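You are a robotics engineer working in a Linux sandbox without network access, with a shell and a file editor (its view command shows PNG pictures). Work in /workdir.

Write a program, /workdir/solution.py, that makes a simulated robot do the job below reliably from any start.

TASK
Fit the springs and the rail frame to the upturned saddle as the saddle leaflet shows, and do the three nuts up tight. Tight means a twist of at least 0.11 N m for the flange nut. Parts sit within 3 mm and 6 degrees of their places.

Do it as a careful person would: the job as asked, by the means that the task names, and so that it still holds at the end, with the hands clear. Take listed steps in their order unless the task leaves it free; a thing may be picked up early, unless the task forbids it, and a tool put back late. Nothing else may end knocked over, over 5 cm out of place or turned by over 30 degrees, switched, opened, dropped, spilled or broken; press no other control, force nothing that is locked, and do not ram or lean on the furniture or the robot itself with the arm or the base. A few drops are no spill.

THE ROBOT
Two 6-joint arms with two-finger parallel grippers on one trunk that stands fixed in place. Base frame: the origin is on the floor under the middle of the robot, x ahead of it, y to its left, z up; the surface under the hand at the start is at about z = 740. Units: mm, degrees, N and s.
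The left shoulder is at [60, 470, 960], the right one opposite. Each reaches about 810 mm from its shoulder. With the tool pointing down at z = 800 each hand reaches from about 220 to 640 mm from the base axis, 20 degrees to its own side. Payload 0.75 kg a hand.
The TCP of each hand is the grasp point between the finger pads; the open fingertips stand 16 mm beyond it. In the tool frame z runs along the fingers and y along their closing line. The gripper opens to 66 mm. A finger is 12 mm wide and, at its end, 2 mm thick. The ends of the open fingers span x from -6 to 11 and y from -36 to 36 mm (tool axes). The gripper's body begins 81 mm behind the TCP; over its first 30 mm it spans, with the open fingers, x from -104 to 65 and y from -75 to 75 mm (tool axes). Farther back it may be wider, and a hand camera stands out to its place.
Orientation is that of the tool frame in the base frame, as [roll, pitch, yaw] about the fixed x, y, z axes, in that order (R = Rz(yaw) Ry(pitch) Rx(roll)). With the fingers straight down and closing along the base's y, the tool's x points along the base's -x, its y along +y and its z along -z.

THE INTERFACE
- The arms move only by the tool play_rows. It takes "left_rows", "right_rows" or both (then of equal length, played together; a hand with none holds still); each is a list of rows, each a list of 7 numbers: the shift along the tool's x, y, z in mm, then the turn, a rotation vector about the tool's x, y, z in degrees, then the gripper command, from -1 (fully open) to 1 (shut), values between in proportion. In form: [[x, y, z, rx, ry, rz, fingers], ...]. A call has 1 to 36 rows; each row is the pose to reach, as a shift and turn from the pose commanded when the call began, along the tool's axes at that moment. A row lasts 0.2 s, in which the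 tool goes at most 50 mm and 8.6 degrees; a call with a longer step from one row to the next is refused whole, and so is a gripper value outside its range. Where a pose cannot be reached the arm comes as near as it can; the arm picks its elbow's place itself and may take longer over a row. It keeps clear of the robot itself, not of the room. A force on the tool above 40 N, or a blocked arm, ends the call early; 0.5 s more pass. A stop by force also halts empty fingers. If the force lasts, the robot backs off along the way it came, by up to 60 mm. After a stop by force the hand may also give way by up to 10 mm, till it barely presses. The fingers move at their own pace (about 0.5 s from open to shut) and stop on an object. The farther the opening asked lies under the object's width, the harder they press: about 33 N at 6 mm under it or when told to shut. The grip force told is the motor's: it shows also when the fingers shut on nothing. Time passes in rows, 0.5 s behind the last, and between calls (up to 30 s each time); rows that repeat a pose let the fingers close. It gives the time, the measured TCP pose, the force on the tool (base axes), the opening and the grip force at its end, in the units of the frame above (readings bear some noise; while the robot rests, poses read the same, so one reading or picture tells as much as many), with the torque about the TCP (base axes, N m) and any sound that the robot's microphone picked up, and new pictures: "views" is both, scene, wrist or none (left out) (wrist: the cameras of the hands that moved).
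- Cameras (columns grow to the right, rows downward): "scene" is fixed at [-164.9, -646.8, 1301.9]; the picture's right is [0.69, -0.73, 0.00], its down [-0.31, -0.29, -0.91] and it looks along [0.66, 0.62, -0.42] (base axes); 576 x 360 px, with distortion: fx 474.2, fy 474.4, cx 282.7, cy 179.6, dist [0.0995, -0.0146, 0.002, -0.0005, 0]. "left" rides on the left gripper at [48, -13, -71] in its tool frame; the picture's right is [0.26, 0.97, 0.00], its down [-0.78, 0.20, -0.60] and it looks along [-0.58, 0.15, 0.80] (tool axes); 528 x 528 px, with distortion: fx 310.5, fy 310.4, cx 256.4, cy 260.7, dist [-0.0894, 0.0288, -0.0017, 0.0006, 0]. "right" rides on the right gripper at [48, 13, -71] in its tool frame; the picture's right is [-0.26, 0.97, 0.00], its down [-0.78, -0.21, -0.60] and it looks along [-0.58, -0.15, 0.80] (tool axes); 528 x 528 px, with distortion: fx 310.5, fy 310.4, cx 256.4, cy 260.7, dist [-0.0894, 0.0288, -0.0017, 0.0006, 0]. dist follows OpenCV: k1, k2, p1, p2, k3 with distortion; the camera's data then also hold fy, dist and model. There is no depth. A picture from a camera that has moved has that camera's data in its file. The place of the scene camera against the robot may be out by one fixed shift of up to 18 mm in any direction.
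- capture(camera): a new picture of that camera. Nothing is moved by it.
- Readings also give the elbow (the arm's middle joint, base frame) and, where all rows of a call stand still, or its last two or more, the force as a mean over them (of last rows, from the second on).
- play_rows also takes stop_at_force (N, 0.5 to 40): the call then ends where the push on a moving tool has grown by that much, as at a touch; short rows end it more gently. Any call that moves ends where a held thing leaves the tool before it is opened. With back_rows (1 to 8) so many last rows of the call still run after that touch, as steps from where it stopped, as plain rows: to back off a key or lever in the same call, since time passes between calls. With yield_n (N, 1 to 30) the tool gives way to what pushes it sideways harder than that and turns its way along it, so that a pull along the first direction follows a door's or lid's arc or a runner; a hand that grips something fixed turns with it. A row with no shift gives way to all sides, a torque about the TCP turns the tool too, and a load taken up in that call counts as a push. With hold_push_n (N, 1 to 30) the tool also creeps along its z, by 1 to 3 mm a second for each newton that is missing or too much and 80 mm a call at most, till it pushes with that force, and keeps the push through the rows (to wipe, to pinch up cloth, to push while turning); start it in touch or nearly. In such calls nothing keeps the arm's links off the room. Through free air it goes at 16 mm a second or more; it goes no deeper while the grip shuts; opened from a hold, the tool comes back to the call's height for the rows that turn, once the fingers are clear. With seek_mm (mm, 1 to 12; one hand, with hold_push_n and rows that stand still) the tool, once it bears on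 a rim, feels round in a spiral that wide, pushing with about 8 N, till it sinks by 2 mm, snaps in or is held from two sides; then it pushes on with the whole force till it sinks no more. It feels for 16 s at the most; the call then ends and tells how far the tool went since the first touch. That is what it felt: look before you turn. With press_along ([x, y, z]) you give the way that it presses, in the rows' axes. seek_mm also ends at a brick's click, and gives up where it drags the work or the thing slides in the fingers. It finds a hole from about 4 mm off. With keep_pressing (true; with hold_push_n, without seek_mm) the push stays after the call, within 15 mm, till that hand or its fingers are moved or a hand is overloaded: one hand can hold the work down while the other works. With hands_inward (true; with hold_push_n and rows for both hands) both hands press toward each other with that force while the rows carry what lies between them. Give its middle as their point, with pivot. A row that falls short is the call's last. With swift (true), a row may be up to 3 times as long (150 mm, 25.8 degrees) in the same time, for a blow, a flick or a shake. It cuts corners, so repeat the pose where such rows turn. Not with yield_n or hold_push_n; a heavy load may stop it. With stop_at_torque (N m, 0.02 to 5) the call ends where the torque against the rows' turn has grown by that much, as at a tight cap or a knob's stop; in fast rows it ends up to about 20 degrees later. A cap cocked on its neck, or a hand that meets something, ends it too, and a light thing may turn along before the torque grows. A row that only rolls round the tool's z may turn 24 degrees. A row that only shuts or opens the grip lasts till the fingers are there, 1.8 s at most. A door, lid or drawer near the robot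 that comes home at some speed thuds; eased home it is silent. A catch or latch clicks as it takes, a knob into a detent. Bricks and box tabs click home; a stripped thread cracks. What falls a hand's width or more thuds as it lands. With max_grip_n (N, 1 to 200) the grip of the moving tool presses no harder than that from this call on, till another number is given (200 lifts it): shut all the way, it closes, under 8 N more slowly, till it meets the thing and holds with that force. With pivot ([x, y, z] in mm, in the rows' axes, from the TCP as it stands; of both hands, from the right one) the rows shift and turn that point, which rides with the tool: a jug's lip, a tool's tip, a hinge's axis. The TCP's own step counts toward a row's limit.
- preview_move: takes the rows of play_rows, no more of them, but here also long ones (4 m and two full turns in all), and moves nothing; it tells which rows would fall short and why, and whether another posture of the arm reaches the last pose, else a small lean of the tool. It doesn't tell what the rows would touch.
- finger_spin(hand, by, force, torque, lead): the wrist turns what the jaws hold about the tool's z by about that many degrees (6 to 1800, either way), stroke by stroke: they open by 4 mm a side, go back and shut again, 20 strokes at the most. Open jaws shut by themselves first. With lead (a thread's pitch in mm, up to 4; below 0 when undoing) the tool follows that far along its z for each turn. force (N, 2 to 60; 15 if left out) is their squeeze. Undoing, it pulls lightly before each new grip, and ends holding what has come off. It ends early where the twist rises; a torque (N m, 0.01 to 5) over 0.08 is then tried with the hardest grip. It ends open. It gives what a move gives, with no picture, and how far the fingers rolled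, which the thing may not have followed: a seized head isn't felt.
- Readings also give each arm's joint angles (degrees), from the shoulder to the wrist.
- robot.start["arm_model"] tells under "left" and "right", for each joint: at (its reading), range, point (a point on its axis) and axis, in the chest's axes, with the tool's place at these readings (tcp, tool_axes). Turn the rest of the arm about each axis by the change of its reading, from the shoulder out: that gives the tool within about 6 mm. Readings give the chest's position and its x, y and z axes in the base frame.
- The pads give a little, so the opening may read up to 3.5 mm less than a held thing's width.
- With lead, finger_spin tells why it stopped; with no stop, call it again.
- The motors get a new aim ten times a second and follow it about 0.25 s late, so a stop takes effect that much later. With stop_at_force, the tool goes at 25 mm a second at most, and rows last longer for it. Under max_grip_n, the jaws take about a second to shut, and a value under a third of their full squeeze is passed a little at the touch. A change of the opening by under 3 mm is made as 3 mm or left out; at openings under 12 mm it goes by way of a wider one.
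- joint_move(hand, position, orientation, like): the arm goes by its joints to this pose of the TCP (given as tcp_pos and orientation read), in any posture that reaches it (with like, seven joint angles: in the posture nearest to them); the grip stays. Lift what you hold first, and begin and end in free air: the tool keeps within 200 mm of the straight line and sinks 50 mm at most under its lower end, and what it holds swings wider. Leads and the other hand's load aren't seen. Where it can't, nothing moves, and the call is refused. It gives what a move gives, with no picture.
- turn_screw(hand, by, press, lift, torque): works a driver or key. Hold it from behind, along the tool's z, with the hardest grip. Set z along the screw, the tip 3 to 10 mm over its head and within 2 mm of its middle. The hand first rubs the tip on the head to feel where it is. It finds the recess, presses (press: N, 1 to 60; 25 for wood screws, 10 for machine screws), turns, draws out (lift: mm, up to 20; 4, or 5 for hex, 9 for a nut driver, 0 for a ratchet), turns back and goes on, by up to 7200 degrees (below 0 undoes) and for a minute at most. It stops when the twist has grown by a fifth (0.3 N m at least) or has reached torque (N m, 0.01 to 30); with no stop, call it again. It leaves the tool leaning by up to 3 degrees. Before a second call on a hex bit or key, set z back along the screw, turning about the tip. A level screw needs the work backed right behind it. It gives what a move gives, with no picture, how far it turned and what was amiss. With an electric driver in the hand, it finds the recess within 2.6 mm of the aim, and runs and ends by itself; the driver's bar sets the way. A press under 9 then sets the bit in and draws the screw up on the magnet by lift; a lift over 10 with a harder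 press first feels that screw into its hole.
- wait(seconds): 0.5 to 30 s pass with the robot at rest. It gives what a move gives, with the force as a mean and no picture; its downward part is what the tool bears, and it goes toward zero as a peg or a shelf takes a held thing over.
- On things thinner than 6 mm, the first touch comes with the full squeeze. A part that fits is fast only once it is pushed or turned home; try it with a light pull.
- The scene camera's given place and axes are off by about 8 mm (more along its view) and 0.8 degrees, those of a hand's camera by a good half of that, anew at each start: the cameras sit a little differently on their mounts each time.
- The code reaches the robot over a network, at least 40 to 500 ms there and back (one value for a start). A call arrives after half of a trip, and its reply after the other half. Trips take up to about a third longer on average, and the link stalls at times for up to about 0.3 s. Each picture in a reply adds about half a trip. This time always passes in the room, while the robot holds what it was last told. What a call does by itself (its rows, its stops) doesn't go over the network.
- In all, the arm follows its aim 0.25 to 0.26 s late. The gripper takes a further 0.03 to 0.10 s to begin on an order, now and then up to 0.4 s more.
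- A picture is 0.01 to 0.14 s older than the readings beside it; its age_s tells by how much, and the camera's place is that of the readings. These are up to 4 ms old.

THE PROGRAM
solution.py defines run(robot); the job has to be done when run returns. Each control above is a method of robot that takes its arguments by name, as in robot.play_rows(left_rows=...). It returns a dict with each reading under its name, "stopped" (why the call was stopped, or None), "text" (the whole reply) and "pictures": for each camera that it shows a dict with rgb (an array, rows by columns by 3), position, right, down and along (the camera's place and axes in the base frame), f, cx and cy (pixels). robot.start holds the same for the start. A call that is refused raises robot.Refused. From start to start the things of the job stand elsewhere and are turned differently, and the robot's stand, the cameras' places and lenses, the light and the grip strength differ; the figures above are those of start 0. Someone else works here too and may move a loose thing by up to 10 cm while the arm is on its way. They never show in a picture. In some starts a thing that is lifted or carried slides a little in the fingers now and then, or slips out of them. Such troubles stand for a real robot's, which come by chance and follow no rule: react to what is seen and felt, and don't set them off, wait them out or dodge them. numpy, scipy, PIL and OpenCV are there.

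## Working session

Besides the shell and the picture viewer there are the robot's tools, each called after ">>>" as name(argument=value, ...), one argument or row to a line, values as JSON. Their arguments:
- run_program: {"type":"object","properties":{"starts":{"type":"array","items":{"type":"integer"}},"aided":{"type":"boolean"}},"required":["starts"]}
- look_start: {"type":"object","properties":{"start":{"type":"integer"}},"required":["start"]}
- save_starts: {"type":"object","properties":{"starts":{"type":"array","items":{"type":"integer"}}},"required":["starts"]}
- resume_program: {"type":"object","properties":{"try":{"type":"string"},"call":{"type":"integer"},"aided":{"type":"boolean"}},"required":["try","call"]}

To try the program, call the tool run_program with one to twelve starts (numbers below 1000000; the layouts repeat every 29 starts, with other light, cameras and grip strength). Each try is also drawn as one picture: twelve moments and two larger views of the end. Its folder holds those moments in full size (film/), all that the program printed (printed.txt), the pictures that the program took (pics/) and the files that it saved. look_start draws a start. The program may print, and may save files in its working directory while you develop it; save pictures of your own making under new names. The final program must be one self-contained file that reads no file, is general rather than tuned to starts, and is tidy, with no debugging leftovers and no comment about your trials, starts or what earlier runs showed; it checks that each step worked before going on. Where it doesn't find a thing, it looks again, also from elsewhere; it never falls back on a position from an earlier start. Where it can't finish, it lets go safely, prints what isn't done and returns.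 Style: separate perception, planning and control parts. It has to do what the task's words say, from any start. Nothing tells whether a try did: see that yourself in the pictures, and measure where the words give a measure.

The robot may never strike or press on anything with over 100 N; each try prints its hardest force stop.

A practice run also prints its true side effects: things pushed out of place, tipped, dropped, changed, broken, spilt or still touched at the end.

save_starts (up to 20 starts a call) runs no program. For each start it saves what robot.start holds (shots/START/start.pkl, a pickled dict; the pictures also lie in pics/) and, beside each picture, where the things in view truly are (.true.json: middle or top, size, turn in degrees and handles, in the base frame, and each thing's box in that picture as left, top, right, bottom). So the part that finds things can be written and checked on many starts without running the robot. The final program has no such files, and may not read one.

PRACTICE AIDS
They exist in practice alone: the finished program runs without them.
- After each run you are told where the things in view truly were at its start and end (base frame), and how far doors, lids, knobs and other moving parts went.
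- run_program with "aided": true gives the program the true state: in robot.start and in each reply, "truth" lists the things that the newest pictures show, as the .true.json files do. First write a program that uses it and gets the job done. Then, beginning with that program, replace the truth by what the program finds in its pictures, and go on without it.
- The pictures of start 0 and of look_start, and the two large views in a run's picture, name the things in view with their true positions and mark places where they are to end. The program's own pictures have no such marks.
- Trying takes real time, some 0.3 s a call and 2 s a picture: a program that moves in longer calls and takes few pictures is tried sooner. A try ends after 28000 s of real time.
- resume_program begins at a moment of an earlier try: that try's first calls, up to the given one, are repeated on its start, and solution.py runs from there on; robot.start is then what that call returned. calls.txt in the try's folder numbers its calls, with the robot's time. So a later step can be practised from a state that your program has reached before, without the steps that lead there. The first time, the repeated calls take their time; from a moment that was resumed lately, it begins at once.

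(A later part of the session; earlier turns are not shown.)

View /workdir/tmp/a.png

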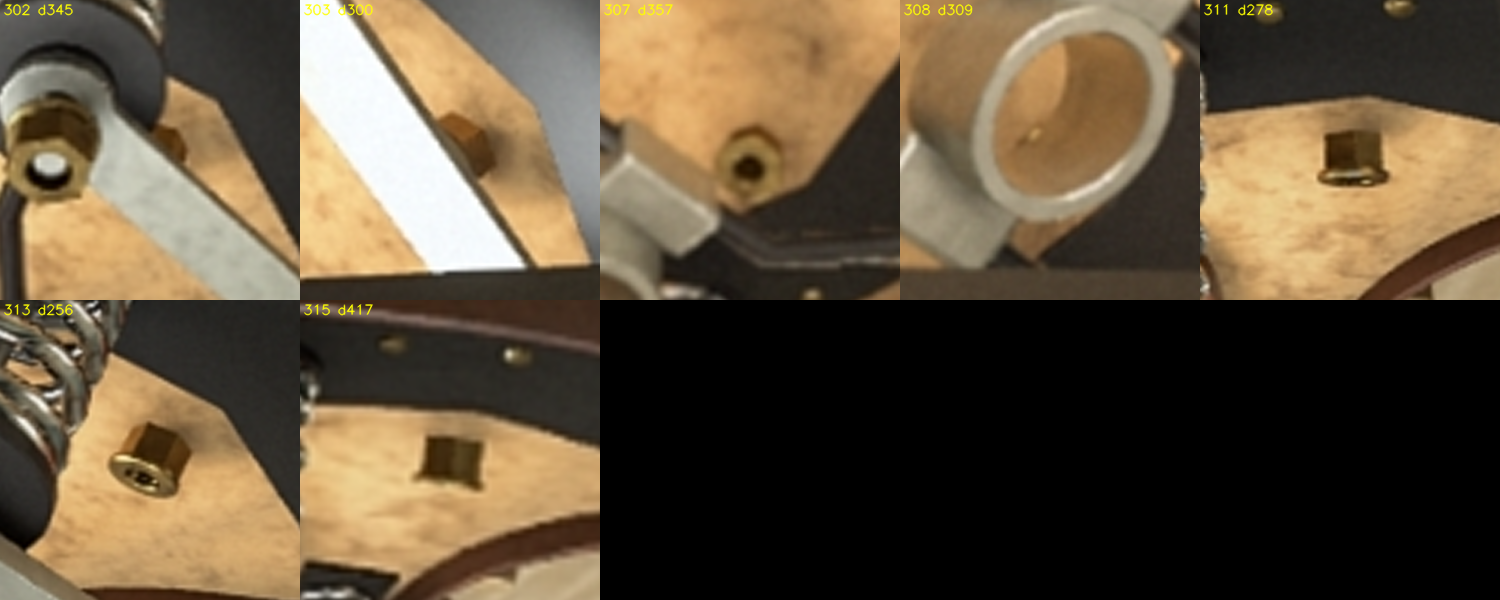

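```bash
cd /workdir && ls src dev old | head -150 && sed -n 270,400p src/60_scene.py
```

```text
dev:
__pycache__
base.py
build.sh
click.py
cuptest.py
curve.py
curve2.py
curvetest.py
dev_solution.py
draw.py
drops.py
droptest.py
err.py
fingerfit.py
geo.py
geofit.py
hooks.py
kin.py
load.py
nutsheet.py
nuttest.py
off.py
ov.py
peek.py
picsheet.py
plot.py
sfm.py
sheet.py
short.py
slidetest.py
springtest.py
t.sh
t_309.py
t_309b.py
t_309c.py
t_board.py
t_cmp.py
t_col.py
t_cup.py
t_cup2.py
t_detect.py
t_disc.py
t_disc2.py
t_disc3.py
t_disc4.py
t_disc5.py
t_fall.py
t_fing.py
t_frame.py
t_fric.py
t_fric2.py
t_fric3.py
t_fric4.py
t_gate.py
t_hand.py
t_hold.py
t_hold2.py
t_hold3.py
t_lay.py
t_lay2.py
t_leaf.py
t_m276.py
t_m276b.py
t_m_all.py
t_m_chk.py
t_m_sel.py
t_m_sel2.py
t_mount2.py
t_mount3.py
t_mount4.py
t_mounts.py
t_nut.py
t_nutmodel.py
t_nuts.py
t_ortho.py
t_pick.py
t_plan.py
t_reach.py
t_refit.py
t_ring.py
t_ring2.py
t_ring3.py
t_ring4.py
t_ring5.py
t_ring6.py
t_ring7.py
t_seat.py
t_seat2.py
t_seat3.py
t_slide.py
t_slide2.py
t_slide3.py
t_slips.py
t_sp.py
t_spg.py
t_spig.py
t_spring.py
t_thread.py
t_tight.py
t_tight2.py
t_tight3.py
t_tip.py
t_z.py
t_zoomfit.py
tiptest.py
travel.py
unused.py
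verify.py
zv.py

old:
hooks_016.py
sol_011.py
sol_013.py
solution_026.py
solution_034.py
solution_035.py
solution_048.py
solution_050.py
solution_054.py
src_016
src_020
src_022
src_023
src_027
src_029
src_030pre
src_033
src_035
src_048
src_050
src_054
src_a

src:
10_geometry.py
20_solids.py
30_picture.py
40_kit.py
50_kinematics.py
60_scene.py
70_planning.py
80_arm.py
85_handling.py
87_nuts.py
90_job.py
def find_lying_spring(spring, pictures):
    """A spring on its side mirrors the table at its flanks, so it is found by the band of lights along its back."""
    kind = spring.kind
    middle, axis = carry(spring.pose, kind.height / 2 * Z_AXIS), unit(spring.pose[:3, 2] * (1, 1, 0))
    grid = np.array(list(itertools.product(np.linspace(-1, 1, 31), np.linspace(-1, 1, 15))))
    band, share, count = np.all(np.abs(grid) < (0.75, 0.45), 1), 0.0, 0
    layers = [evidence_layer(picture, "coil", int(np.clip(2100 / length(picture.eye - middle), 7, 21))) for picture in pictures]
    for _ in range(5):
        middle[2] = floor_height(middle) + kind.radius
        offsets = grid * (kind.height / 2 + 6, kind.radius + 3) @ np.array([axis, np.cross(Z_AXIS, axis)])
        shown, weights = np.zeros((2, len(grid)))
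        for picture, layer in zip(pictures, layers):
            pixels = picture.project(middle + offsets + 0.3 * kind.radius * Z_AXIS)
            shown += picture.shows(pixels)
            weights += picture.shows(pixels) * picture.sample(layer, pixels[None])[0]
        weights /= np.maximum(shown, 1)
        share, count = 0.6 * weights[band].sum() / max(np.count_nonzero(shown[band]), 1), np.count_nonzero(shown)
        if np.mean(shown[band] > 0) < 0.97 or share < 0.1:
            break
        middle += np.average(offsets, 0, weights)
        longest = np.linalg.eigh(np.cov(offsets.T, aweights=weights))[1][:, -1]
        axis = longest * np.sign(longest @ axis)
    rotation = turn(swing(spring.pose[:3, 2], axis)) @ spring.pose[:3, :3]
    return Sighting(pose(middle - axis * kind.height / 2, rotation), share, count)


def shows_rings(cup, picture, saddle):
    """Whether both faint rims of a lower cup stand out on the plate, which is of the same iron."""
    for radius, z in ((21.0, 3.0), (12.8, 9.0)):
        spokes = carry(cup.pose, circle(48)[:, None] * (radius + np.linspace(-3.75, 3.75, 31))[:, None] + z * Z_AXIS)
        pixels, sights = picture.project(spokes), spokes[:, 15] - picture.eye
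        hidden = [struck < np.linalg.norm(sights, axis=1) - 12 for _, struck in saddle.strikes(picture.eye, unit(sights))]
        clear = picture.shows(pixels).all(1) & ~np.any(hidden, 0)
        values = np.log(picture.sample(picture.bright, pixels))
        slopes = cv2.blur(values[:, 6:] - values[:, :-6], (1, 3))
        steps = np.abs(slopes - np.median(slopes, 1, keepdims=True))[clear, 6:19].max(1)
        if len(steps) < 10 or np.median(steps) < 0.07:
            return False
    return True


def sits(where, place):
    """Whether a part is at its place, as far as a picture can tell."""
    miss = twist_between(where, place)
    return length(miss[:2]) < 3.5 and abs(miss[2]) < 3.5 and angle_between(where[:3, 2], place[:3, 2]) < 6


def resting_poses(part, eye):
    """Poses of rest that look like the part's own from the eye: square on a support, or leaning off the board's edge."""
    kind = part.kind
    mark = kind.height * (0.5 if part.sharp else 1.0) * Z_AXIS      # the point of it that is seen best
    sight, upright = carry(part.pose, mark) - eye, turn(swing(part.pose[:3, 2], Z_AXIS)) @ part.pose[:3, :3]

    def on_sight(rotation, z):
        """The flatter the line of sight, the less a change of height is put down to a slide along it."""
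        place, way = eye + sight - rotation @ mark, unit(sight)
        place += (z - place[2]) * way[2] / (way[2] ** 2 + 0.25 ** 2) * way
        return pose((*place[:2], z), rotation)

    def overhang(where):
        return np.r_[where[:2, 3] - np.clip(where[:2, 3], -BOARD_HALF, BOARD_HALF), 0]

    floors = set() if kind is FRAME else {-BOARD_THICKNESS, 0.0, HOLLOW_FLOOR, PLATE_TOP}
    for z in {z for _, _, z in SEATS.get(kind, ())} | floors:
        where = on_sight(upright, z)
        if support_height(kind, where[:3, 3]) == z and (z >= 0 or length(overhang(where)) > kind.radius - 3):
            yield where
    if kind is LARGE_SPRING:
        away = unit(overhang(on_sight(upright, -6)))
        where = on_sight(turn(LEAN * np.cross(Z_AXIS, away)) @ upright, kind.radius * np.sin(np.radians(LEAN)) - BOARD_THICKNESS)
        if 5 < length(overhang(where)) < kind.radius + 3:
            yield where


def clues(kind, fallen):
    """What to look for in a map: a layer, probes inside and outside the part, its poses over the origin, a least score."""
    levels = (0, 7, 15, 23, 31) if fallen else (0, 7)
    if kind is FRAME:
        rests = [FRAME_LYING] + [pose(z * Z_AXIS) for z in (24, 36) if fallen]
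        groups = [[flat_pose(0, 0, 0, yaw) @ rest for yaw in range(0, 360, 3) for rest in rests],
                  [pose(FRAME_ON_POSTS[2, 3] * Z_AXIS)]]
    elif kind.evidence == "coil":
        on_side = pose((-kind.height / 2, 0, kind.radius - 3), turn(90 * Y_AXIS))
        groups = [[pose(z * Z_AXIS) for z in (0, -BOARD_THICKNESS, PLATE_TOP)[:2 + fallen]],
                  [flat_pose(0, 0, z, yaw) @ on_side for yaw in range(0, 180, 15) for z in (0, PLATE_TOP)[:1 + fallen]]]
    else:
        groups = [[flat_pose(0, 0, z, yaw) for yaw in (range(0, 180, 4) if kind is BRACE else [0]) for z in levels]]
    found = [(kind.evidence, kind.inside, kind.outside, group, kind.least_score - 0.07 * fallen) for group in groups]
    if kind is LOWER_CUP and fallen:        # on the plate, which is of the same iron, only its bore and rim show
        rims, faces = (np.r_[ring_probes(inner, [9], 12), ring_probes(outer, [3], 12)] for inner, outer in ((4.5, 21), (8.5, 17)))
        found.append(("edge", rims, faces, [pose(z * Z_AXIS) for z in (PLATE_TOP, PLATE_TOP + 6)], 0.15))
    return found


def fallen_poses(part):
    """How a fallen part that seems to stand there may lie: a nut also on its head or side, any other part aslant."""
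    if part.kind is not NUT:
        return [part.pose] + [turned_about(part.pose, part.middle, 20 * axis) for axis in circle(6)]
    ground = np.r_[part.middle[:2], support_height(NUT, part.middle)]
    return [tilted(NUT, ground + z * Z_AXIS, tilt, yaw)
            for tilt, z, period in ((0, 6.0, 60), (180, 5.5, 60), (98, 8.0, 360)) for yaw in range(0, period, 30)]


def best_views(part, pictures, count=3):
    """The pictures that show the most of a part, and largest."""
    points = carry(part.pose, part.kind.inside)
    shares = [np.mean(picture.shows(picture.project(points))) for picture in pictures]
    worth = [share ** 2 / length(picture.eye - points.mean(0)) for share, picture in zip(shares, pictures)]
    return [pictures[k] for k in np.argsort(worth)[::-1][:count] if shares[k] > 0.45]
```

```bash
cd /workdir && cat dev/t_309b.py dev/build.sh && wc -l src/* solution.py
```

```text
from off import *
L=[e for e in getlog('056_309') if e['kind']=='see' and e['call'] in (199,200,203,205,210,211,214)]
E={e['call']:e for e in L}
def read(stem):
    d=json.load(open(stem+'.json')); R=np.array([d['right'],d['down'],d['along']]).T; u,_,vt=np.linalg.svd(R); return pose(d['position'],u@vt)
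def pic(n,ref):
    e=dict(E[ref]); stem=f'/workdir/runs/055_start309/pics/{n}_right'
    e['pose']=e['pose']@inverse(read(e['stem']))@read(stem); e['stem']=stem; e['call']=n
    q=mkpic(e); S=mkscene(e)
    for k in range(2): q.pose=S.locate_camera(q,np.diag([1.,1.,1.,.4,.4,.4])).pose
    return q,S
if __name__=='__main__':
    import off
    fb=off.fit_body
    def loud(body,pictures,others,spread):
        ft=fb(body,pictures,others,spread); print('     fit share %.2f n %d at'%(ft.share,ft.count),f(ft.pose[:3,3])); return ft
    off.fit_body=loud
    q1,S=pic(202,199); q2,_=pic(203,200)
    nut=min([p for p in S.loose if p.kind is NUT],key=lambda p:abs(p.pose[1,3]+177)); P=nut.pose
    for d in ((0,0,0),(.5,1,0),(-.5,-1,0),(0,2,0)):
        nut.pose=shifted(P,np.array(d,float))
        for q,doubt in ((q1,4.),(q2,1.5)):
            ft=S.pin_down(nut,[q],doubt); nut.pose=ft.pose; print(d,q.n,'->',f(ft.pose[:3,3]),'%.2f'%ft.share)
#!/bin/bash
cd /workdir && python3 -c "
import sys; sys.path.insert(0,'dev'); import load
open('solution.py','w').write(load.source())"
python3 -m pyflakes solution.py 2>/dev/null; wc -l solution.py
   110 src/10_geometry.py
   217 src/20_solids.py
   253 src/30_picture.py
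   324 src/40_kit.py
   132 src/50_kinematics.py
   380 src/60_scene.py
   378 src/70_planning.py
   266 src/80_arm.py
   202 src/85_handling.py
   186 src/87_nuts.py
   272 src/90_job.py
  2720 solution.py
  5440 total
```

```bash
cd /workdir && sed -n 1,269p src/60_scene.py
```

```text
# ======================================================================================
# Perception: finding the saddle and the parts, and keeping track of them
# ======================================================================================

Sighting = namedtuple("Sighting", "pose share count")


def evidence_layer(picture, name, gap=7):
    """From 0 to 1, how much each pixel looks like grey metal, brass, an edge, or coils up to `gap` pixels apart."""
    if (name, gap) not in picture.evidence:
        if name == "brass":
            layer = np.minimum((picture.warm - picture.wood - 0.08) / 0.2, (picture.yellow - 0.06) / 0.12)
        elif name == "grey":
            layer = (picture.wood - picture.warm - 0.06) / 0.14
        elif name == "edge":
            slopes = np.hypot(*np.gradient(np.log(picture.bright)))
            layer = cv2.GaussianBlur(np.minimum(slopes / 0.05, 1), (0, 0), 1.2)
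        else:
            warmth, pattern = picture.coil_layers(gap)
            busy = np.clip((cv2.blur(pattern, (5, 5)) - 0.08) / 0.12, 0, 1)
            grey = np.clip((picture.wood - warmth - 0.06) / 0.14, 0, 1)
            layer = grey * (busy if name == "coil" else 1 - 0.6 * busy)
        picture.evidence[name, gap] = np.clip(layer, 0, 1).astype(np.float32)
    return picture.evidence[name, gap]


class Map:
    """What some pictures show over a rectangle of the board's plane, level by level."""

    CELL, LEVEL, MARGIN = 2.0, 3.0, 56

    def __init__(self, pictures, low, high):
        self.pictures, self.low, self.levels = pictures, np.asarray(low, float), {}
        self.shape = np.ceil(np.subtract(high, low) / self.CELL).astype(int)
        cells = np.stack(np.meshgrid(*(np.arange(-self.MARGIN, n + self.MARGIN) for n in self.shape), indexing="ij"), -1)
        self.grid = self.low + self.CELL * cells

    def level(self, name, z):
        key = name, round(z / self.LEVEL)
        if key not in self.levels:
            points = np.dstack([self.grid, np.full(self.grid.shape[:2], key[1] * self.LEVEL)])
            total, weight = np.zeros((2, *points.shape[:2]), np.float32)
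            for picture in self.pictures:
                pixels = picture.project(points)
                nearness = picture.shows(pixels) * (200 / np.linalg.norm(points - picture.eye, axis=-1)) ** 2
                total += nearness * picture.sample(evidence_layer(picture, name), pixels)
                weight += nearness
            self.levels[key] = total / np.maximum(weight, 1e-6), (weight > 0).astype(np.float32)
        return self.levels[key]

    def _mean(self, name, probes):
        total, seen = np.zeros((2, *self.shape), np.float32)
        for x, y, z in probes:
            i, j = np.clip(np.rint(np.array([x, y]) / self.CELL).astype(int) + self.MARGIN, 0, 2 * self.MARGIN)
            values, shown = self.level(name, z)
            total += values[i:i + self.shape[0], j:j + self.shape[1]]
            seen += shown[i:i + self.shape[0], j:j + self.shape[1]]
        return total / np.maximum(seen, 0.75 * len(probes))

    def peaks(self, name, inside, outside, attitudes, count, apart):
        """The best poses, with their scores, among the attitudes shifted anywhere in the rectangle."""
        scores = np.array([self._mean(name, carry(attitude, inside)) - self._mean(name, carry(attitude, outside))
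                           for attitude in attitudes])
        which, best = scores.argmax(0), scores.max(0)
        places = self.grid[self.MARGIN:-self.MARGIN, self.MARGIN:-self.MARGIN]
        found = []
        for _ in range(count):
            cell = np.unravel_index(best.argmax(), best.shape)
            found.append((float(best[cell]), shifted(attitudes[which[cell]], np.r_[places[cell], 0])))
            best[np.linalg.norm(places - places[cell], axis=-1) < apart] = -1
        return found


def saddle_guesses(picture):
    """Poses of the saddle that would explain a picture whose own pose is as the motors read it."""
    plate = Prism(PLATE, 0, 0, IRON)
    grid = np.array([(x, y, PLATE_TOP) for x in range(-72, 73, 12) for y in range(62, 110, 9)], float)
    core = np.all([plate.covers(grid + shift) for shift in circle(6) * 4], 0)
    nose = [(x, y, PLATE_TOP) for x in (-11, 11) for y in (-104, -92, -79)]
    leather = [(x, y, PLATE_TOP) for x, y in mirrored([(0, 57), (20, 51), (40, 45), (60, 40), (0, 30), (0, 0), (0, -30),
                                                       (0, -60), (30, 120), (60, 115), (85, 98), (96, 70), (25, -90)])]
    picture.wood = float(np.median(picture.warm[picture.free]))
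    seen = Map([picture], picture.eye[:2] - (120, 380), picture.eye[:2] + (380, 380))
    attitudes = [flat_pose(0, 0, TABLE_Z + BOARD_THICKNESS, yaw) for yaw in np.arange(-30, 31, 3)]
    return seen.peaks("grey", np.r_[grid[core], nose], np.array(leather), attitudes, 6, 14)


class Scene:
    """What is known of the board, the saddle and the parts."""

    LOW, HIGH = -BOARD_HALF - (75, 60), BOARD_HALF + (45, 60)
    SLIDES = np.eye(6)[:, [0, 1, 5]]
    BARE_WOOD = np.array([(x, y, 0) for x in range(-140, 141, 14) for y in range(-360, 361, 14)
                          if abs(y) > 140 or abs(x + 25) > 65 + 0.5 * max(y + 20, 0)], float)

    def __init__(self):
        self.board, self.saddle = board_body(), saddle_body()
        self.loose, self.fitted = [], []
        self.shunned = []       # pairs of an arm and a pose of its tool at which a move has failed
        self.surroundings, self.saddle_doubt = surroundings(), np.diag([0.5, 0.5, 0.2]) ** 2

    def bodies(self, but=None):
        return [body for body in [self.board, self.saddle] + self.loose + self.fitted if body is not but]

    def obstacles(self, but=None):
        """Balls (x, y, z, radius) that cover everything standing on the table."""
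        return np.concatenate([self.surroundings] + [np.c_[body.surface()] for body in self.bodies(but)])

    def judge_wood(self, picture, otherwise):
        pixels = picture.project(self.BARE_WOOD)
        pixels = pixels[picture.shows(pixels)]
        picture.wood = float(np.median(picture.sample(picture.warm, pixels[None]))) if len(pixels) > 25 else otherwise

    def locate_camera(self, picture, spread, held=lambda camera: []):
        """Fits the camera's pose and, with it, where the saddle has slid to between its pegs."""
        def sight(camera, saddle):
            picture.pose = camera
            riding = [self.saddle.at(saddle)] + [part.at(saddle @ part.place) for part in self.fitted if part.sharp]
            lying = [body for body in [self.board] + self.loose if body.sharp]
            edges = clear_edges(picture, riding + lying, [body for body in self.bodies() if not body.sharp] + held(camera))
            return [(edges, np.c_[-edges.slopes(picture.eye),
                                  edges.slopes(saddle[:3, 3]) * (edges.owners < len(riding))[:, None]])]

        start = picture.pose
        fit = Fit(sight, [start, self.saddle.pose], block_diag(spread, self.SLIDES @ np.linalg.cholesky(self.saddle_doubt)))
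        picture.pose = start
        return fit

    def follow_saddle(self, fit):
        self.saddle.pose = fit.poses[1]
        for part in self.fitted:
            part.pose = self.saddle.pose @ part.place
        self.saddle_doubt = self.SLIDES.T @ fit.covariance[6:, 6:] @ self.SLIDES + np.diag([0.15, 0.15, 0.06]) ** 2

    def add_fitted(self, part, place):
        """A nut keeps the yaw that it was seen to have."""
        yaw = bearing((inverse(self.saddle.pose) @ part.pose)[:3, 0]) if part.kind is NUT else 0.0
        part.place = place @ flat_pose(0, 0, 0, yaw)
        part.pose = self.saddle.pose @ part.place
        self.fitted.append(part)

    def saddle_touched(self):
        self.saddle_doubt = self.saddle_doubt + np.diag([1.2, 1.2, 0.6]) ** 2

    def refit(self, part, pictures, shift=2.0, rise=1.0, tilt=1.0, yaw=4.0):
        """The part's pose from pictures, near where it is thought to be."""
        spread = np.diag([shift, shift, rise, tilt, tilt, yaw if part.kind.period else 0.0])
        if part.lying:
            spread[5, 5] = yaw
        middle = carry(part.pose, (0, 0, part.kind.height / 2)) - part.pose[:3, 3]
        spread[:3] += np.radians(np.cross(middle, spread[3:].T)).T
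        return fit_body(part, pictures, self.bodies(but=part), spread)

    def pin_down(self, part, pictures, doubt):
        """As refit, but a part that rests in one of the usual ways is put just so: a picture tells depth poorly."""
        if part.lying and not part.sharp:
            return find_lying_spring(part, pictures)
        best = free = self.refit(part, pictures, doubt, doubt / 2, doubt / 2 + 0.5, doubt)
        shift, best_share = 1.5 if part.sharp else 3.0, 0.0
        spread = self.SLIDES * (shift, shift, 3.0 if part.kind.period else 0.0)
        for where in resting_poses(Part(part.kind, free.pose), pictures[0].eye):
            rise, tilt = abs(where[2, 3] - free.pose[2, 3]), angle_between(where[:3, 2], free.pose[:3, 2])
            needed = 0.6 if not part.sharp else 0.8 if rise < 4 and tilt < 7 else 0.92
            if rise < 15 and tilt < (17 if part.sharp else 28):
                fit = fit_body(part.at(where), pictures, self.bodies(but=part), spread)
                if fit.share > max(best_share, needed * free.share):
                    best, best_share = fit, fit.share
        return best

    def find_on_saddle(self, part, pictures):
        """The pose of a part near where it ought to be on the saddle; None if the pictures do not show it there."""
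        kind = part.kind
        if kind is LOWER_CUP:
            return part.pose if shows_rings(part, pictures[0], self.saddle) else None
        fit = self.refit(part, pictures, *((1.5, 3.0, 3.0, 20.0 if kind is NUT else 1.0) if part.sharp else (3.0, 5.0, 4.0)))
        if (fit.share + filling(Part(kind, fit.pose), pictures)) / 2 < 1.2 * kind.least_share:
            return None
        miss = Part(kind, fit.pose).middle - part.middle
        centred_by_collar = not part.sharp and abs(miss[2]) < 3 and length(miss[:2]) < 7
        return part.pose if centred_by_collar else fit.pose

    def discover(self, kind, pictures, wanted):
        """Adds to the loose parts those of a kind that the pictures show plainly. Gives guesses at more."""
        sighted = self._sight_parts(kind, pictures, Map(pictures, self.LOW, self.HIGH), wanted, False)
        plain = [part for part, share in sighted if share > kind.least_share + (0.05 if part.sharp else 0.25)
                 and (part.seated or kind in (FRAME, LARGE_SPRING, NOSE_SPRING))]
        self._add_loose(plain, wanted)
        return [part for part, _ in sighted if not self.overlaps(part)]

    def discover_near(self, kind, pictures, wanted, spot, reach):
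        """Adds to the loose parts those of a kind that close pictures show round a spot, however they have fallen."""
        sighted = self._sight_parts(kind, pictures, Map(pictures, spot[:2] - reach, spot[:2] + reach), wanted, True)
        self._add_loose([part for part, share in sighted if share > part.least_share], wanted)

    def _add_loose(self, parts, wanted):
        limit = len(self.loose) + wanted
        for part in parts:
            if len(self.loose) < limit and not self.overlaps(part):
                self.loose.append(part)

    def _sight_parts(self, kind, pictures, seen, wanted, fallen):
        """Parts that would explain the map, the likeliest first, each with the share of its outline that is seen."""
        found = []
        for *clue, least_score in clues(kind, fallen):
            peaks = seen.peaks(*clue, wanted + 6, min(kind.radius / 2 + 8, 30))
            guesses = [(score, Part(kind, where)) for score, where in peaks]
            guesses = [(score, part) for score, part in guesses if score > least_score and not self.overlaps(part)]
            for score, part in guesses[:wanted + 3]:
                views = best_views(part, pictures)
                if views:
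                    part, share = self._make_out(part, views, fallen)
                    found.append((share + (0.5 if part.sharp else 0.1) * score, part, share))
        return [(part, share) for _, part, share in sorted(found, key=lambda entry: -entry[0])]

    def _make_out(self, part, views, fallen):
        """The part that a rough guess turns out to be, and the share of its outline that is seen."""
        def best_from(starts):
            doubts = (2.5, 0.8 if fallen else 4.0, 5.0, 20.0) if part.kind is NUT else (4.0, 4.0, 5.0, 5.0)
            fits = [self.refit(Part(part.kind, where), views, *doubts) for where in starts]
            least_count = 0.7 * max(fit.count for fit in fits) + 1
            return max(fits, key=lambda fit: fit.support / max(fit.count, least_count)).pose

        if not part.lying:
            part.pose = best_from(fallen_poses(part) if fallen else [part.pose])
        if part.kind is LOWER_CUP and not shows_spigot(part, views):
            part = Part(UPPER_CUP, part.pose @ pose(-5 * Z_AXIS))
            part.pose = best_from([part.pose])
        fit = self.pin_down(part, views, 3.0)
        part.pose, share = fit.pose, fit.share * (fit.count >= 25)
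        return part, min(share, Part.STANDING_SPRING_SHARE + 0.02) if part.lying and not part.sharp else share

    def overlaps(self, part):
        """Whether something known stands where the part would be."""
        core = carry(part.pose, part.kind.inside)
        studs = carry(self.saddle.pose, STUD_TIPS)
        posts = np.array([solid.centre for solid in self.board.solids if isinstance(solid, Disc)])
        if part.kind is not FRAME and np.linalg.norm((np.r_[studs, posts] - core.mean(0))[:, :2], axis=1).min() < 11:
            return True
        if part.kind.period <= 60 and np.mean(core[:, 2] < floor_height(part.middle) - 2) >= 0.25:
            return True
        for other in self.loose + self.fitted:
            gaps = np.linalg.norm((core[:, None] - carry(other.pose, other.kind.inside))[..., :2], axis=2).min(1)
            middle = length((core.mean(0) - carry(other.pose, other.kind.inside).mean(0))[:2])
            if np.mean(gaps < 6) > 0.5 or (other.kind.period == 0 and middle < other.kind.radius):
                return True
        return False


def filling(part, pictures):
    """How much of the part's body looks like its metal."""
    values = []
    for picture in pictures:
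        pixels = picture.project(carry(part.pose, part.kind.inside))
        values += list(picture.sample(evidence_layer(picture, part.kind.evidence), pixels[None])[0, picture.shows(pixels)])
    return float(np.mean(values)) if len(values) > 4 else 0.0


def shows_spigot(cup, pictures):
    """Whether a cup has the ring of a spigot on its upper side; the other side is quite plain."""
    spokes = circle(32)[:, None] * np.arange(8.5, 18.1, 0.5)[:, None] + 7 * Z_AXIS
    marks = [0.0]
    for picture in pictures:
        pixels = picture.project(carry(cup.pose, spokes))
        values = cv2.blur(np.log(picture.sample(picture.bright, pixels)), (1, 3))[picture.shows(pixels).all(1)]
        plain = np.linspace(values[:, :3].mean(1), values[:, -3:].mean(1), values.shape[1]).T
        marks += list(np.abs(values - plain).max(1))
    return np.median(marks) > 0.055
```

```bash
cd /workdir && cat src/40_kit.py
```

```text
# ======================================================================================
# The kit. Places are in the board's frame: its origin is the middle of its top, y runs
# from the saddle's nose to its rear
# ======================================================================================

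TABLE_Z, BOARD_THICKNESS = 740.0, 9.0
BOARD_HALF = np.array([150.0, 370.0])
TABLE_CORNER = np.array([-205.0, 430.0])
STAND_FRONT, STAND_TOP = 175.0, 825.0       # of the robot's own stand, in the base frame
SADDLE_ON_BOARD = flat_pose(-25, 4, 0)
STUD_TIPS = np.array([(-60, 76, 112.2), (60, 76, 112.2), (0, -94.1, 82.0)])     # in the saddle's frame
HOLLOW_FLOOR, PLATE_TOP = 19.6, 23.2
PLATE = mirrored([(0, 67.9), (60.1, 49.9), (82, 55.8), (86.1, 82), (66, 104), (0, 113.9)])
RIM = [(0, -126.5), (11, -123.5), (18.2, -115), (21, -102), (22.4, -81), (25.2, -59), (31.2, -35.4), (43.1, -10),
       (57, 7.3), (78.4, 28.4), (92, 48), (97.2, 66.5), (94.1, 88), (80, 107.8), (59.6, 118.8), (34.3, 124.9),
       (0, 127.3)]
FRAME_ON_POSTS = flat_pose(-40, -241, 35.5)
FRAME_EYES = np.array([(-60, 76, 0), (60, 76, 0), (0, -94.1, -26.6)])
TUBE = np.array([0, -7.1, 25.1])
FRAME_LYING = pose((0, 0, 14.5), turn(9.5 * X_AXIS))
LEAN = 14.5     # of a large spring that stands with one side on the board and the other on the table
NUT_FLATS, NUT_LEAD = 13.0, 1.25
NUT_SLIDES, NUT_SEATS = 7.3, 15.4       # how far below a stud's tip a nut meets the thread, and its seat


def saddle_body():
    solids = [Skirt(RIM, 28.1, 2.5), Prism(PLATE, 21.2, PLATE_TOP, IRON),
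              Prism(box(-15, 15, -114.1, -72.2), 21.5, 22.7, IRON), Disc(0, -94.1, 7, 23, 30, STEEL, edges=())]
    solids += [Disc(x, y, 2.65, 24.2, 24.7, BRASS) for x, y in mirrored([(0, 103.8), (28, 99.8), (10, -110.1)])]
    solids += [Disc(x, y, 4, 30, z - 18, STEEL, edges=()) for x, y, z in STUD_TIPS]
    solids += [Disc(x, y, 4, z - 18, z, STEEL, rounding=0.8, edges=("top", "flank")) for x, y, z in STUD_TIPS]
    return Body(solids, SADDLE_ON_BOARD)


def board_body():
    x, y = BOARD_HALF
    solids = [Prism(box(-x, x, -y, y), -BOARD_THICKNESS, 0, LIGHT, edges=("top",), step=5)]
    solids += [Disc(x - 25, y + 5, 7.3, 0, 24.5, LIGHT, rounding=1.0, edges=("top",))
               for x, y in mirrored([(108.5, 57), (61.8, 130), (38.6, -59.3), (0, -139.8)])]
    solids += [Disc(x, y, 8, 0, z, DARK, edges=("flank",)) for x, y, z in carry(FRAME_ON_POSTS, FRAME_EYES)]
    return Body(solids, np.eye(4))


def surroundings():
    """Points and radii of what is not drawn: the low seats of the parts, the leaflet and what lies beyond it."""
    def patch(xs, ys, z, radius):
        return [(x, y, z, radius) for x in xs for y in ys]

    seats = patch((-95, -20), (190, 330), 6, 11) + patch((56, 63, 70, 77, 84), (253, 317), 6, 4)
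    seats += patch((75,), (-177, -239, -301), 6, 7)
    leaflet = [(176 + 0.53 * z, y, z - 9, 10) for z in range(0, 300, 12) for y in range(-490, -59, 14)]
    beyond = patch(range(200, 300, 14), range(-40, 410, 14), 45, 10) + patch(range(90, 300, 14), range(-560, -499, 14), 30, 10)
    return np.array(seats + leaflet + beyond, float)


def floor_map():
    """The height of the table, the board and the saddle's inside, mm by mm."""
    heights = np.full(2 * FLOOR_HALF, -200.0)
    x, y = BOARD_HALF
    for corners, z in ((box(TABLE_CORNER[0] - 8, FLOOR_HALF[0], -FLOOR_HALF[1], TABLE_CORNER[1] + 8), -BOARD_THICKNESS),
                       (box(-x, x, -y, y), 0.0), (mirrored(RIM) + SADDLE_ON_BOARD[:2, 3], HOLLOW_FLOOR),
                       (PLATE + SADDLE_ON_BOARD[:2, 3], PLATE_TOP)):
        cv2.fillPoly(heights, [np.rint(corners + FLOOR_HALF).astype(np.int32)[:, ::-1]], z)
    return heights


FLOOR_HALF = np.array([450, 750])
FLOOR = floor_map()


def floor_height(points):
    cells = np.clip(np.rint(points[..., :2] + FLOOR_HALF).astype(int), 0, 2 * FLOOR_HALF - 1)
    return FLOOR[cells[..., 0], cells[..., 1]]


def on_floor(point):
    return np.r_[point[:2], max(floor_height(point), -BOARD_THICKNESS)]


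def frame_solids():
    bends = np.array([(56.5, 63.6, 1.2), (46.4, 47.3, 2.8), (21.1, 23.7, 2.7), (21.1, -36.4, 2.2),
                      (9.6, -67.4, -23.8), (3.5, -87.7, -22.6)])
    solids = [Rod(a * (side, 1, 1), b * (side, 1, 1), 3.0, IRON) for side in (-1, 1) for a, b in zip(bends, bends[1:])]
    solids += [Disc(x, y, radius, z, z + 3, IRON, bore=5.5, rounding=0.5, edges=("rim", "bore"))
               for (x, y, z), radius in zip(FRAME_EYES, (11.1, 11.1, 13.1))]
    solids += [Prism(box(x, x + 10.5, -18.7, 4.1), -2, 12.4, STEEL, rounding=1.0) for x in (-24.2, 13.7)]
    return solids + [Disc(0, TUBE[1], 14.4, -4, TUBE[2], STEEL, bore=11.3, rounding=0.4, edges=("top",))]


def hexagon(flats):
    return circle(6)[:, :2] * flats / np.sqrt(3)


def ring_probes(radius, heights, count=10):
    return np.concatenate([circle(count) * radius + z * Z_AXIS for z in heights])


class Kind:
    """A sort of part. Its own frame has z up, as it is fitted.

    period: the yaw after which it looks the same (0: round); evidence: the picture layer that shows it;
    inside and outside: points where that layer should and should not show something.
    """

    def __init__(self, name, solids, period, evidence, inside, outside, least_score=0.45, least_share=0.5):
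        self.name, self.solids, self.period = name, solids, period
        self.least_score, self.least_share = least_score, least_share
        self.evidence, self.inside, self.outside = evidence, np.array(inside, float), np.array(outside, float)
        points, radii = Body(solids, np.eye(4)).surface()
        self.height = float(np.max(points[:, 2] + radii))
        self.radius = float(np.max(np.linalg.norm(points[:, :2], axis=1) + radii))


def cup_kind(name, spigot_up):
    flange, spigot = (0, 3) if spigot_up else (6, 0)
    solids = [Disc(0, 0, 21, flange, flange + 3, IRON, bore=4.5),
              Disc(0, 0, 12.8, spigot, spigot + 6, IRON, bore=4.5),
              Ring(0, 0, 21, flange, flange + 3, CREASE, side=1), Ring(0, 0, 4.5, 0, 9, HOLE, side=-1, step=1.0)]
    solids += [Ring(0, 0, 12.7, 0, 9, CREASE, side=1)] if spigot_up else []
    return Kind(name, solids, 0, "plain grey", np.r_[ring_probes(17, [4]), ring_probes(10, [6], 5)], ring_probes(27, [4]))


def spring_kind(name, radius, height):
    """Its outline is a little inside its true size, because the chrome mirrors the wood at its edges."""
    levels = np.linspace(4, height - 2, 4)
    solids = [Disc(0, 0, radius - 0.4, 1.7, height + 0.2, COIL, bore=radius - 4.5, rounding=2.0, edges=("rim", "flank")),
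              Ring(0, 0, radius - 2.5, 1, height - 1, WIRE)]
    kind = Kind(name, solids, 0, "coil", ring_probes(radius - 3, levels, 8), ring_probes(radius + 7, levels, 8), 0.25, 0.3)
    kind.radius, kind.height = radius, height
    return kind


def brace_kind():
    solids = [Disc(x, 0, 10.8, 0, 4, STEEL, bore=5.0, rounding=0.4, edges=("top",)) for x in (-60, 60)]
    solids.append(Prism(box(-53, 53, -8, 8), 0, 4, STEEL, rounding=0.4, edges=("top",)))
    line = np.linspace(-50, 50, 9)
    return Kind("cross brace", solids, 180, "plain grey",
                [(x, y, 4) for x in line for y in (-4, 4)] + [(x, y, 4) for x in (-61, 61) for y in (-8, 8)],
                [(x, y, 3) for x in line for y in (-14, 14)] + [(x, y, 3) for x in (-77, 77) for y in (-3, 0, 3)])


def frame_kind():
    solids = frame_solids()
    rails = np.concatenate([solid.line[2::5] for solid in solids if isinstance(solid, Rod)])
    eyes = np.concatenate([eye + circle(4) * 8.5 for eye in FRAME_EYES])
    beside = np.r_[rails + 10 * X_AXIS, rails - 10 * X_AXIS]
    beside = beside[np.linalg.norm(beside[:, None, :2] - np.r_[rails, [TUBE]][:, :2], axis=2).min(1) > 8]
    return Kind("rail frame", solids, 360, "grey", np.r_[rails, eyes, [(-19, -7, 12), (19, -7, 12)]], beside, 0.15)


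LOWER_CUP, UPPER_CUP = cup_kind("lower spring cup", True), cup_kind("upper spring cup", False)
LARGE_SPRING, NOSE_SPRING = spring_kind("large spring", 19.8, 60), spring_kind("nose spring", 11.8, 40.5)
FRAME, BRACE = frame_kind(), brace_kind()
NUT = Kind("flange nut", [Disc(0, 0, 9, 0, 2, BRASS, bore=4, step=1.0),
                          Prism(hexagon(NUT_FLATS), 2, 11, BRASS, rounding=0.3, step=1.0)],
           60, "brass", ring_probes(5, [3, 9], 6), ring_probes(15, [6]))


EYES = {BRACE: [(-60, 0, 0), (60, 0, 0)],        # with how much later than the others each meets its stud
        FRAME: np.c_[FRAME_EYES[:, :2], FRAME_EYES[:, 2] + STUD_TIPS[0, 2] - STUD_TIPS[:, 2]]}
SEATS = {LOWER_CUP: [(-95, 190, 8), (-20, 190, 8)], UPPER_CUP: [(-95, 330, 4), (-20, 330, 4)], BRACE: [(70, 285, 9)],
         NUT: [(75, -177, 8), (75, -239, 8), (75, -301, 8)], FRAME: [tuple(FRAME_ON_POSTS[:3, 3])]}


def support_height(kind, point):
    """The height at which a part of that kind rests there: on its seat, the board or the table."""
    seats = [z for x, y, z in SEATS.get(kind, ()) if length(point[:2] - (x, y)) < 5]
    return seats[0] if seats else float(floor_height(point))


def tilted(kind, middle, tilt, yaw):
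    """The pose of a part with its middle at a point, tilted about a level axis that has that yaw."""
    return flat_pose(*middle, yaw) @ pose(rotation=turn(tilt * X_AXIS)) @ pose(-kind.height / 2 * Z_AXIS)


class Part(Body):
    STANDING_SPRING_SHARE = 0.43    # of its outline; a spring on its side can pass for a standing one up to this

    def __init__(self, kind, where):
        super().__init__(kind.solids, where)
        self.kind, self.place = kind, None      # place: its pose in the saddle's frame, once it is fitted

    @property
    def middle(self):
        return carry(self.pose, self.kind.height / 2 * Z_AXIS)

    @property
    def top(self):
        return carry(self.pose, self.kind.height * Z_AXIS)

    @property
    def lying(self):
        return abs(self.pose[2, 2]) < 0.7

    @property
    def upright(self):
        """Whether it lies the right way up; a spring always does."""
        return self.pose[2, 2] > 0.7 or not self.sharp

    @property
    def least_share(self):
        """Of its outline that has to be seen; less where iron lies on iron."""
        if not self.sharp and not self.lying:
            return self.STANDING_SPRING_SHARE
        return self.kind.least_share - 0.1 * (self.solids[0].look == IRON and floor_height(self.middle) == PLATE_TOP)

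    @property
    def seated(self):
        """Whether it lies as the kit was laid out."""
        return self.pose[2, 2] > 0.99 and any(length(self.pose[:3, 3] - seat) < 5 for seat in SEATS.get(self.kind, ()))

    def like_poses(self):
        """The poses that it may be taken to have: a spring is the same end for end."""
        flipped = self.pose @ pose((0, 0, self.kind.height), turn(180 * Y_AXIS))
        return [self.pose, flipped] if self.lying and not self.sharp else [self.pose]


class Step:
    """A part and its place in the saddle's frame.

    gates: the heights over that place at which it has to pass over something, the highest first;
    drop: the height at which it is let go.
    """

    def __init__(self, kind, stud, z, collar=None, drop=0.0):
        x, y, tip = STUD_TIPS[stud]
        self.kind, self.drop, self.tried = kind, drop, False
        self.place = pose({FRAME: (0, 0, z), BRACE: (0, y, z)}.get(kind, (x, y, z)))
        self.gates = [tip - z] + ([collar] if collar else [])
        self.name = kind.name if kind.period > 60 else f"{kind.name} on the {('near', 'far', 'nose')[stud]} stud"


def leaflet_steps():
    """The parts in the order in which the leaflet puts them on."""
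    rear = (1, 0)
    return ([Step(LOWER_CUP, stud, PLATE_TOP, drop=4.8) for stud in rear]
            + [Step(LARGE_SPRING, stud, 26.3, collar=6.0) for stud in rear]
            + [Step(UPPER_CUP, stud, 80.2) for stud in rear]
            + [Step(NOSE_SPRING, 2, 22.7, collar=7.3), Step(FRAME, 0, 89.2), Step(BRACE, 0, 92.2)]
            + [Step(NUT, stud, STUD_TIPS[stud, 2] - NUT_SLIDES) for stud in (*rear, 2)])


# ======================================================================================
# The hand, in the tool's frame
# ======================================================================================

FULL_OPENING = 66.0
FINGERTIP = np.array([4.7, 0.0, 15.7])      # midway between the ends of the two fingers
MOUNTS = {"left": pose((48.2, -12.8, -71), turn((-31.16, -23.98, 72.43))),
          "right": pose((48.2, 12.8, -71), turn((-25.68, -33.36, 100.79)))}
FINGER_CORNERS = [np.array(corners, float) for corners in (      # y counts from the finger's tip outward
    [(10.2, 0.2, 15.7), (-0.8, 0.1, 15.6), (10, 3, 15.7), (-0.8, 3, 15.6),
     (-26, 7, -53), (22, 5.5, -42), (20.5, 26, -40), (-24, 28, -53)],
    [(x, y, z) for y in (5.5, 23.5)
     for x, z in ((22, -40), (27.5, -44), (29.5, -49), (28, -55), (21, -59), (21, -70), (-26, -70), (-26, -53))])]
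FINGER_HULLS = [Hull(corners) for corners in FINGER_CORNERS]
FINGER_RIDGES = np.array([[(9.1, 0.23, 15.72), (0.3, 0.13, 15.6)], [(-1.2, 0.24, 14.4), (-19.8, 5.39, -37.2)],
                          [(9.6, 3.75, 12.6), (16.4, 17.67, -20.5)]])


class Hand:
    """The gripper's body as convex pieces. Its camera stands to one side, `sign` along y."""

    BLOCKS = (((-26, 26), (-75, 75), (-79, -100)), ((-28, 20), (-23, 23), (-100, -140)),
              ((-36, 36), (-36, 36), (-140, -220)), ((-105, -30), (-27, 27), (-90, -138)))

    def __init__(self, sign):
        camera = list(itertools.product((46, 65), (6, 23), (-69, -88))) + [(22, 9, -86), (22, 2, -86), (22, 5, -94)]
        self.pieces = [np.array(list(itertools.product(*spans)), float) for spans in self.BLOCKS]
        self.pieces.append(np.array(camera, float) * (1, sign, 1))
        self.hulls = [Hull(corners) for corners in self.pieces]
        self.corners = np.concatenate(self.pieces)


HANDS = {"left": Hand(-1), "right": Hand(1)}


def finger_frames(opening):
    """Maps from the tool's frame to each finger's."""
    return [(np.array([1, side, 1]), np.array([0, opening / 2, 0])) for side in (1, -1)]


def free_of_fingers(picture, mount, opening):
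    """Where the picture is not covered by the fingers."""
    columns, rows = picture.size // 4
    grid = np.stack(np.meshgrid(np.arange(columns), np.arange(rows)), -1).reshape(-1, 2) * 4 + 1.5
    rays = picture.rays(grid) @ picture.pose[:3, :3] @ mount[:3, :3].T
    hidden = np.zeros(len(rays), bool)
    for mirror, shift in finger_frames(opening):
        for hull in FINGER_HULLS:
            hidden |= hull.hides(mount[:3, 3] * mirror - shift, rays * mirror, 0.6)
    mask = cv2.resize(hidden.reshape(rows, columns).astype(np.uint8), tuple(picture.size), interpolation=cv2.INTER_NEAREST)
    return cv2.dilate(mask, np.ones((9, 9))) == 0


def finger_edges(picture, mount, opening):
    picture = copy.copy(picture)
    picture.pose, outlines = mount, []
    for mirror, shift in finger_frames(opening):
        ridges = (FINGER_RIDGES + shift) * mirror
        for start, end in ridges:
            line = along(start, end, 1.2)
            outlines.append(grazing(line, unit(end - start), line - ridges.mean((0, 1)), picture.eye, 0))
    points, normals = (np.concatenate(column) for column in zip(*outlines))
    keep = picture.framed(picture.project(points))
    return Edges(picture, points[keep], normals[keep], np.full(keep.sum(), IRON))


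def fit_mount(side, views):
    """The camera's pose in the tool's frame, from pictures of the open fingers (with their openings).

    The fingers have creases that pass for their outline, but only the outline has a light and coloured scene beyond it.
    """
    def sight(mount):
        outlines = [finger_edges(picture, mount, opening) for picture, opening in views]
        return [(edges, -edges.slopes(mount[:3, 3])) for edges in outlines]

    def merit(fit):
        return fit.share * np.mean([edges.contrasts() for edges, _ in sight(fit.pose)], 0).prod()

    spread = np.diag([3, 3, 3, 0.3, 0.3, 0.3])
    return max((Fit(sight, [MOUNTS[side] @ pose(depth * Z_AXIS)], spread) for depth in range(-18, 19, 6)), key=merit).pose
```

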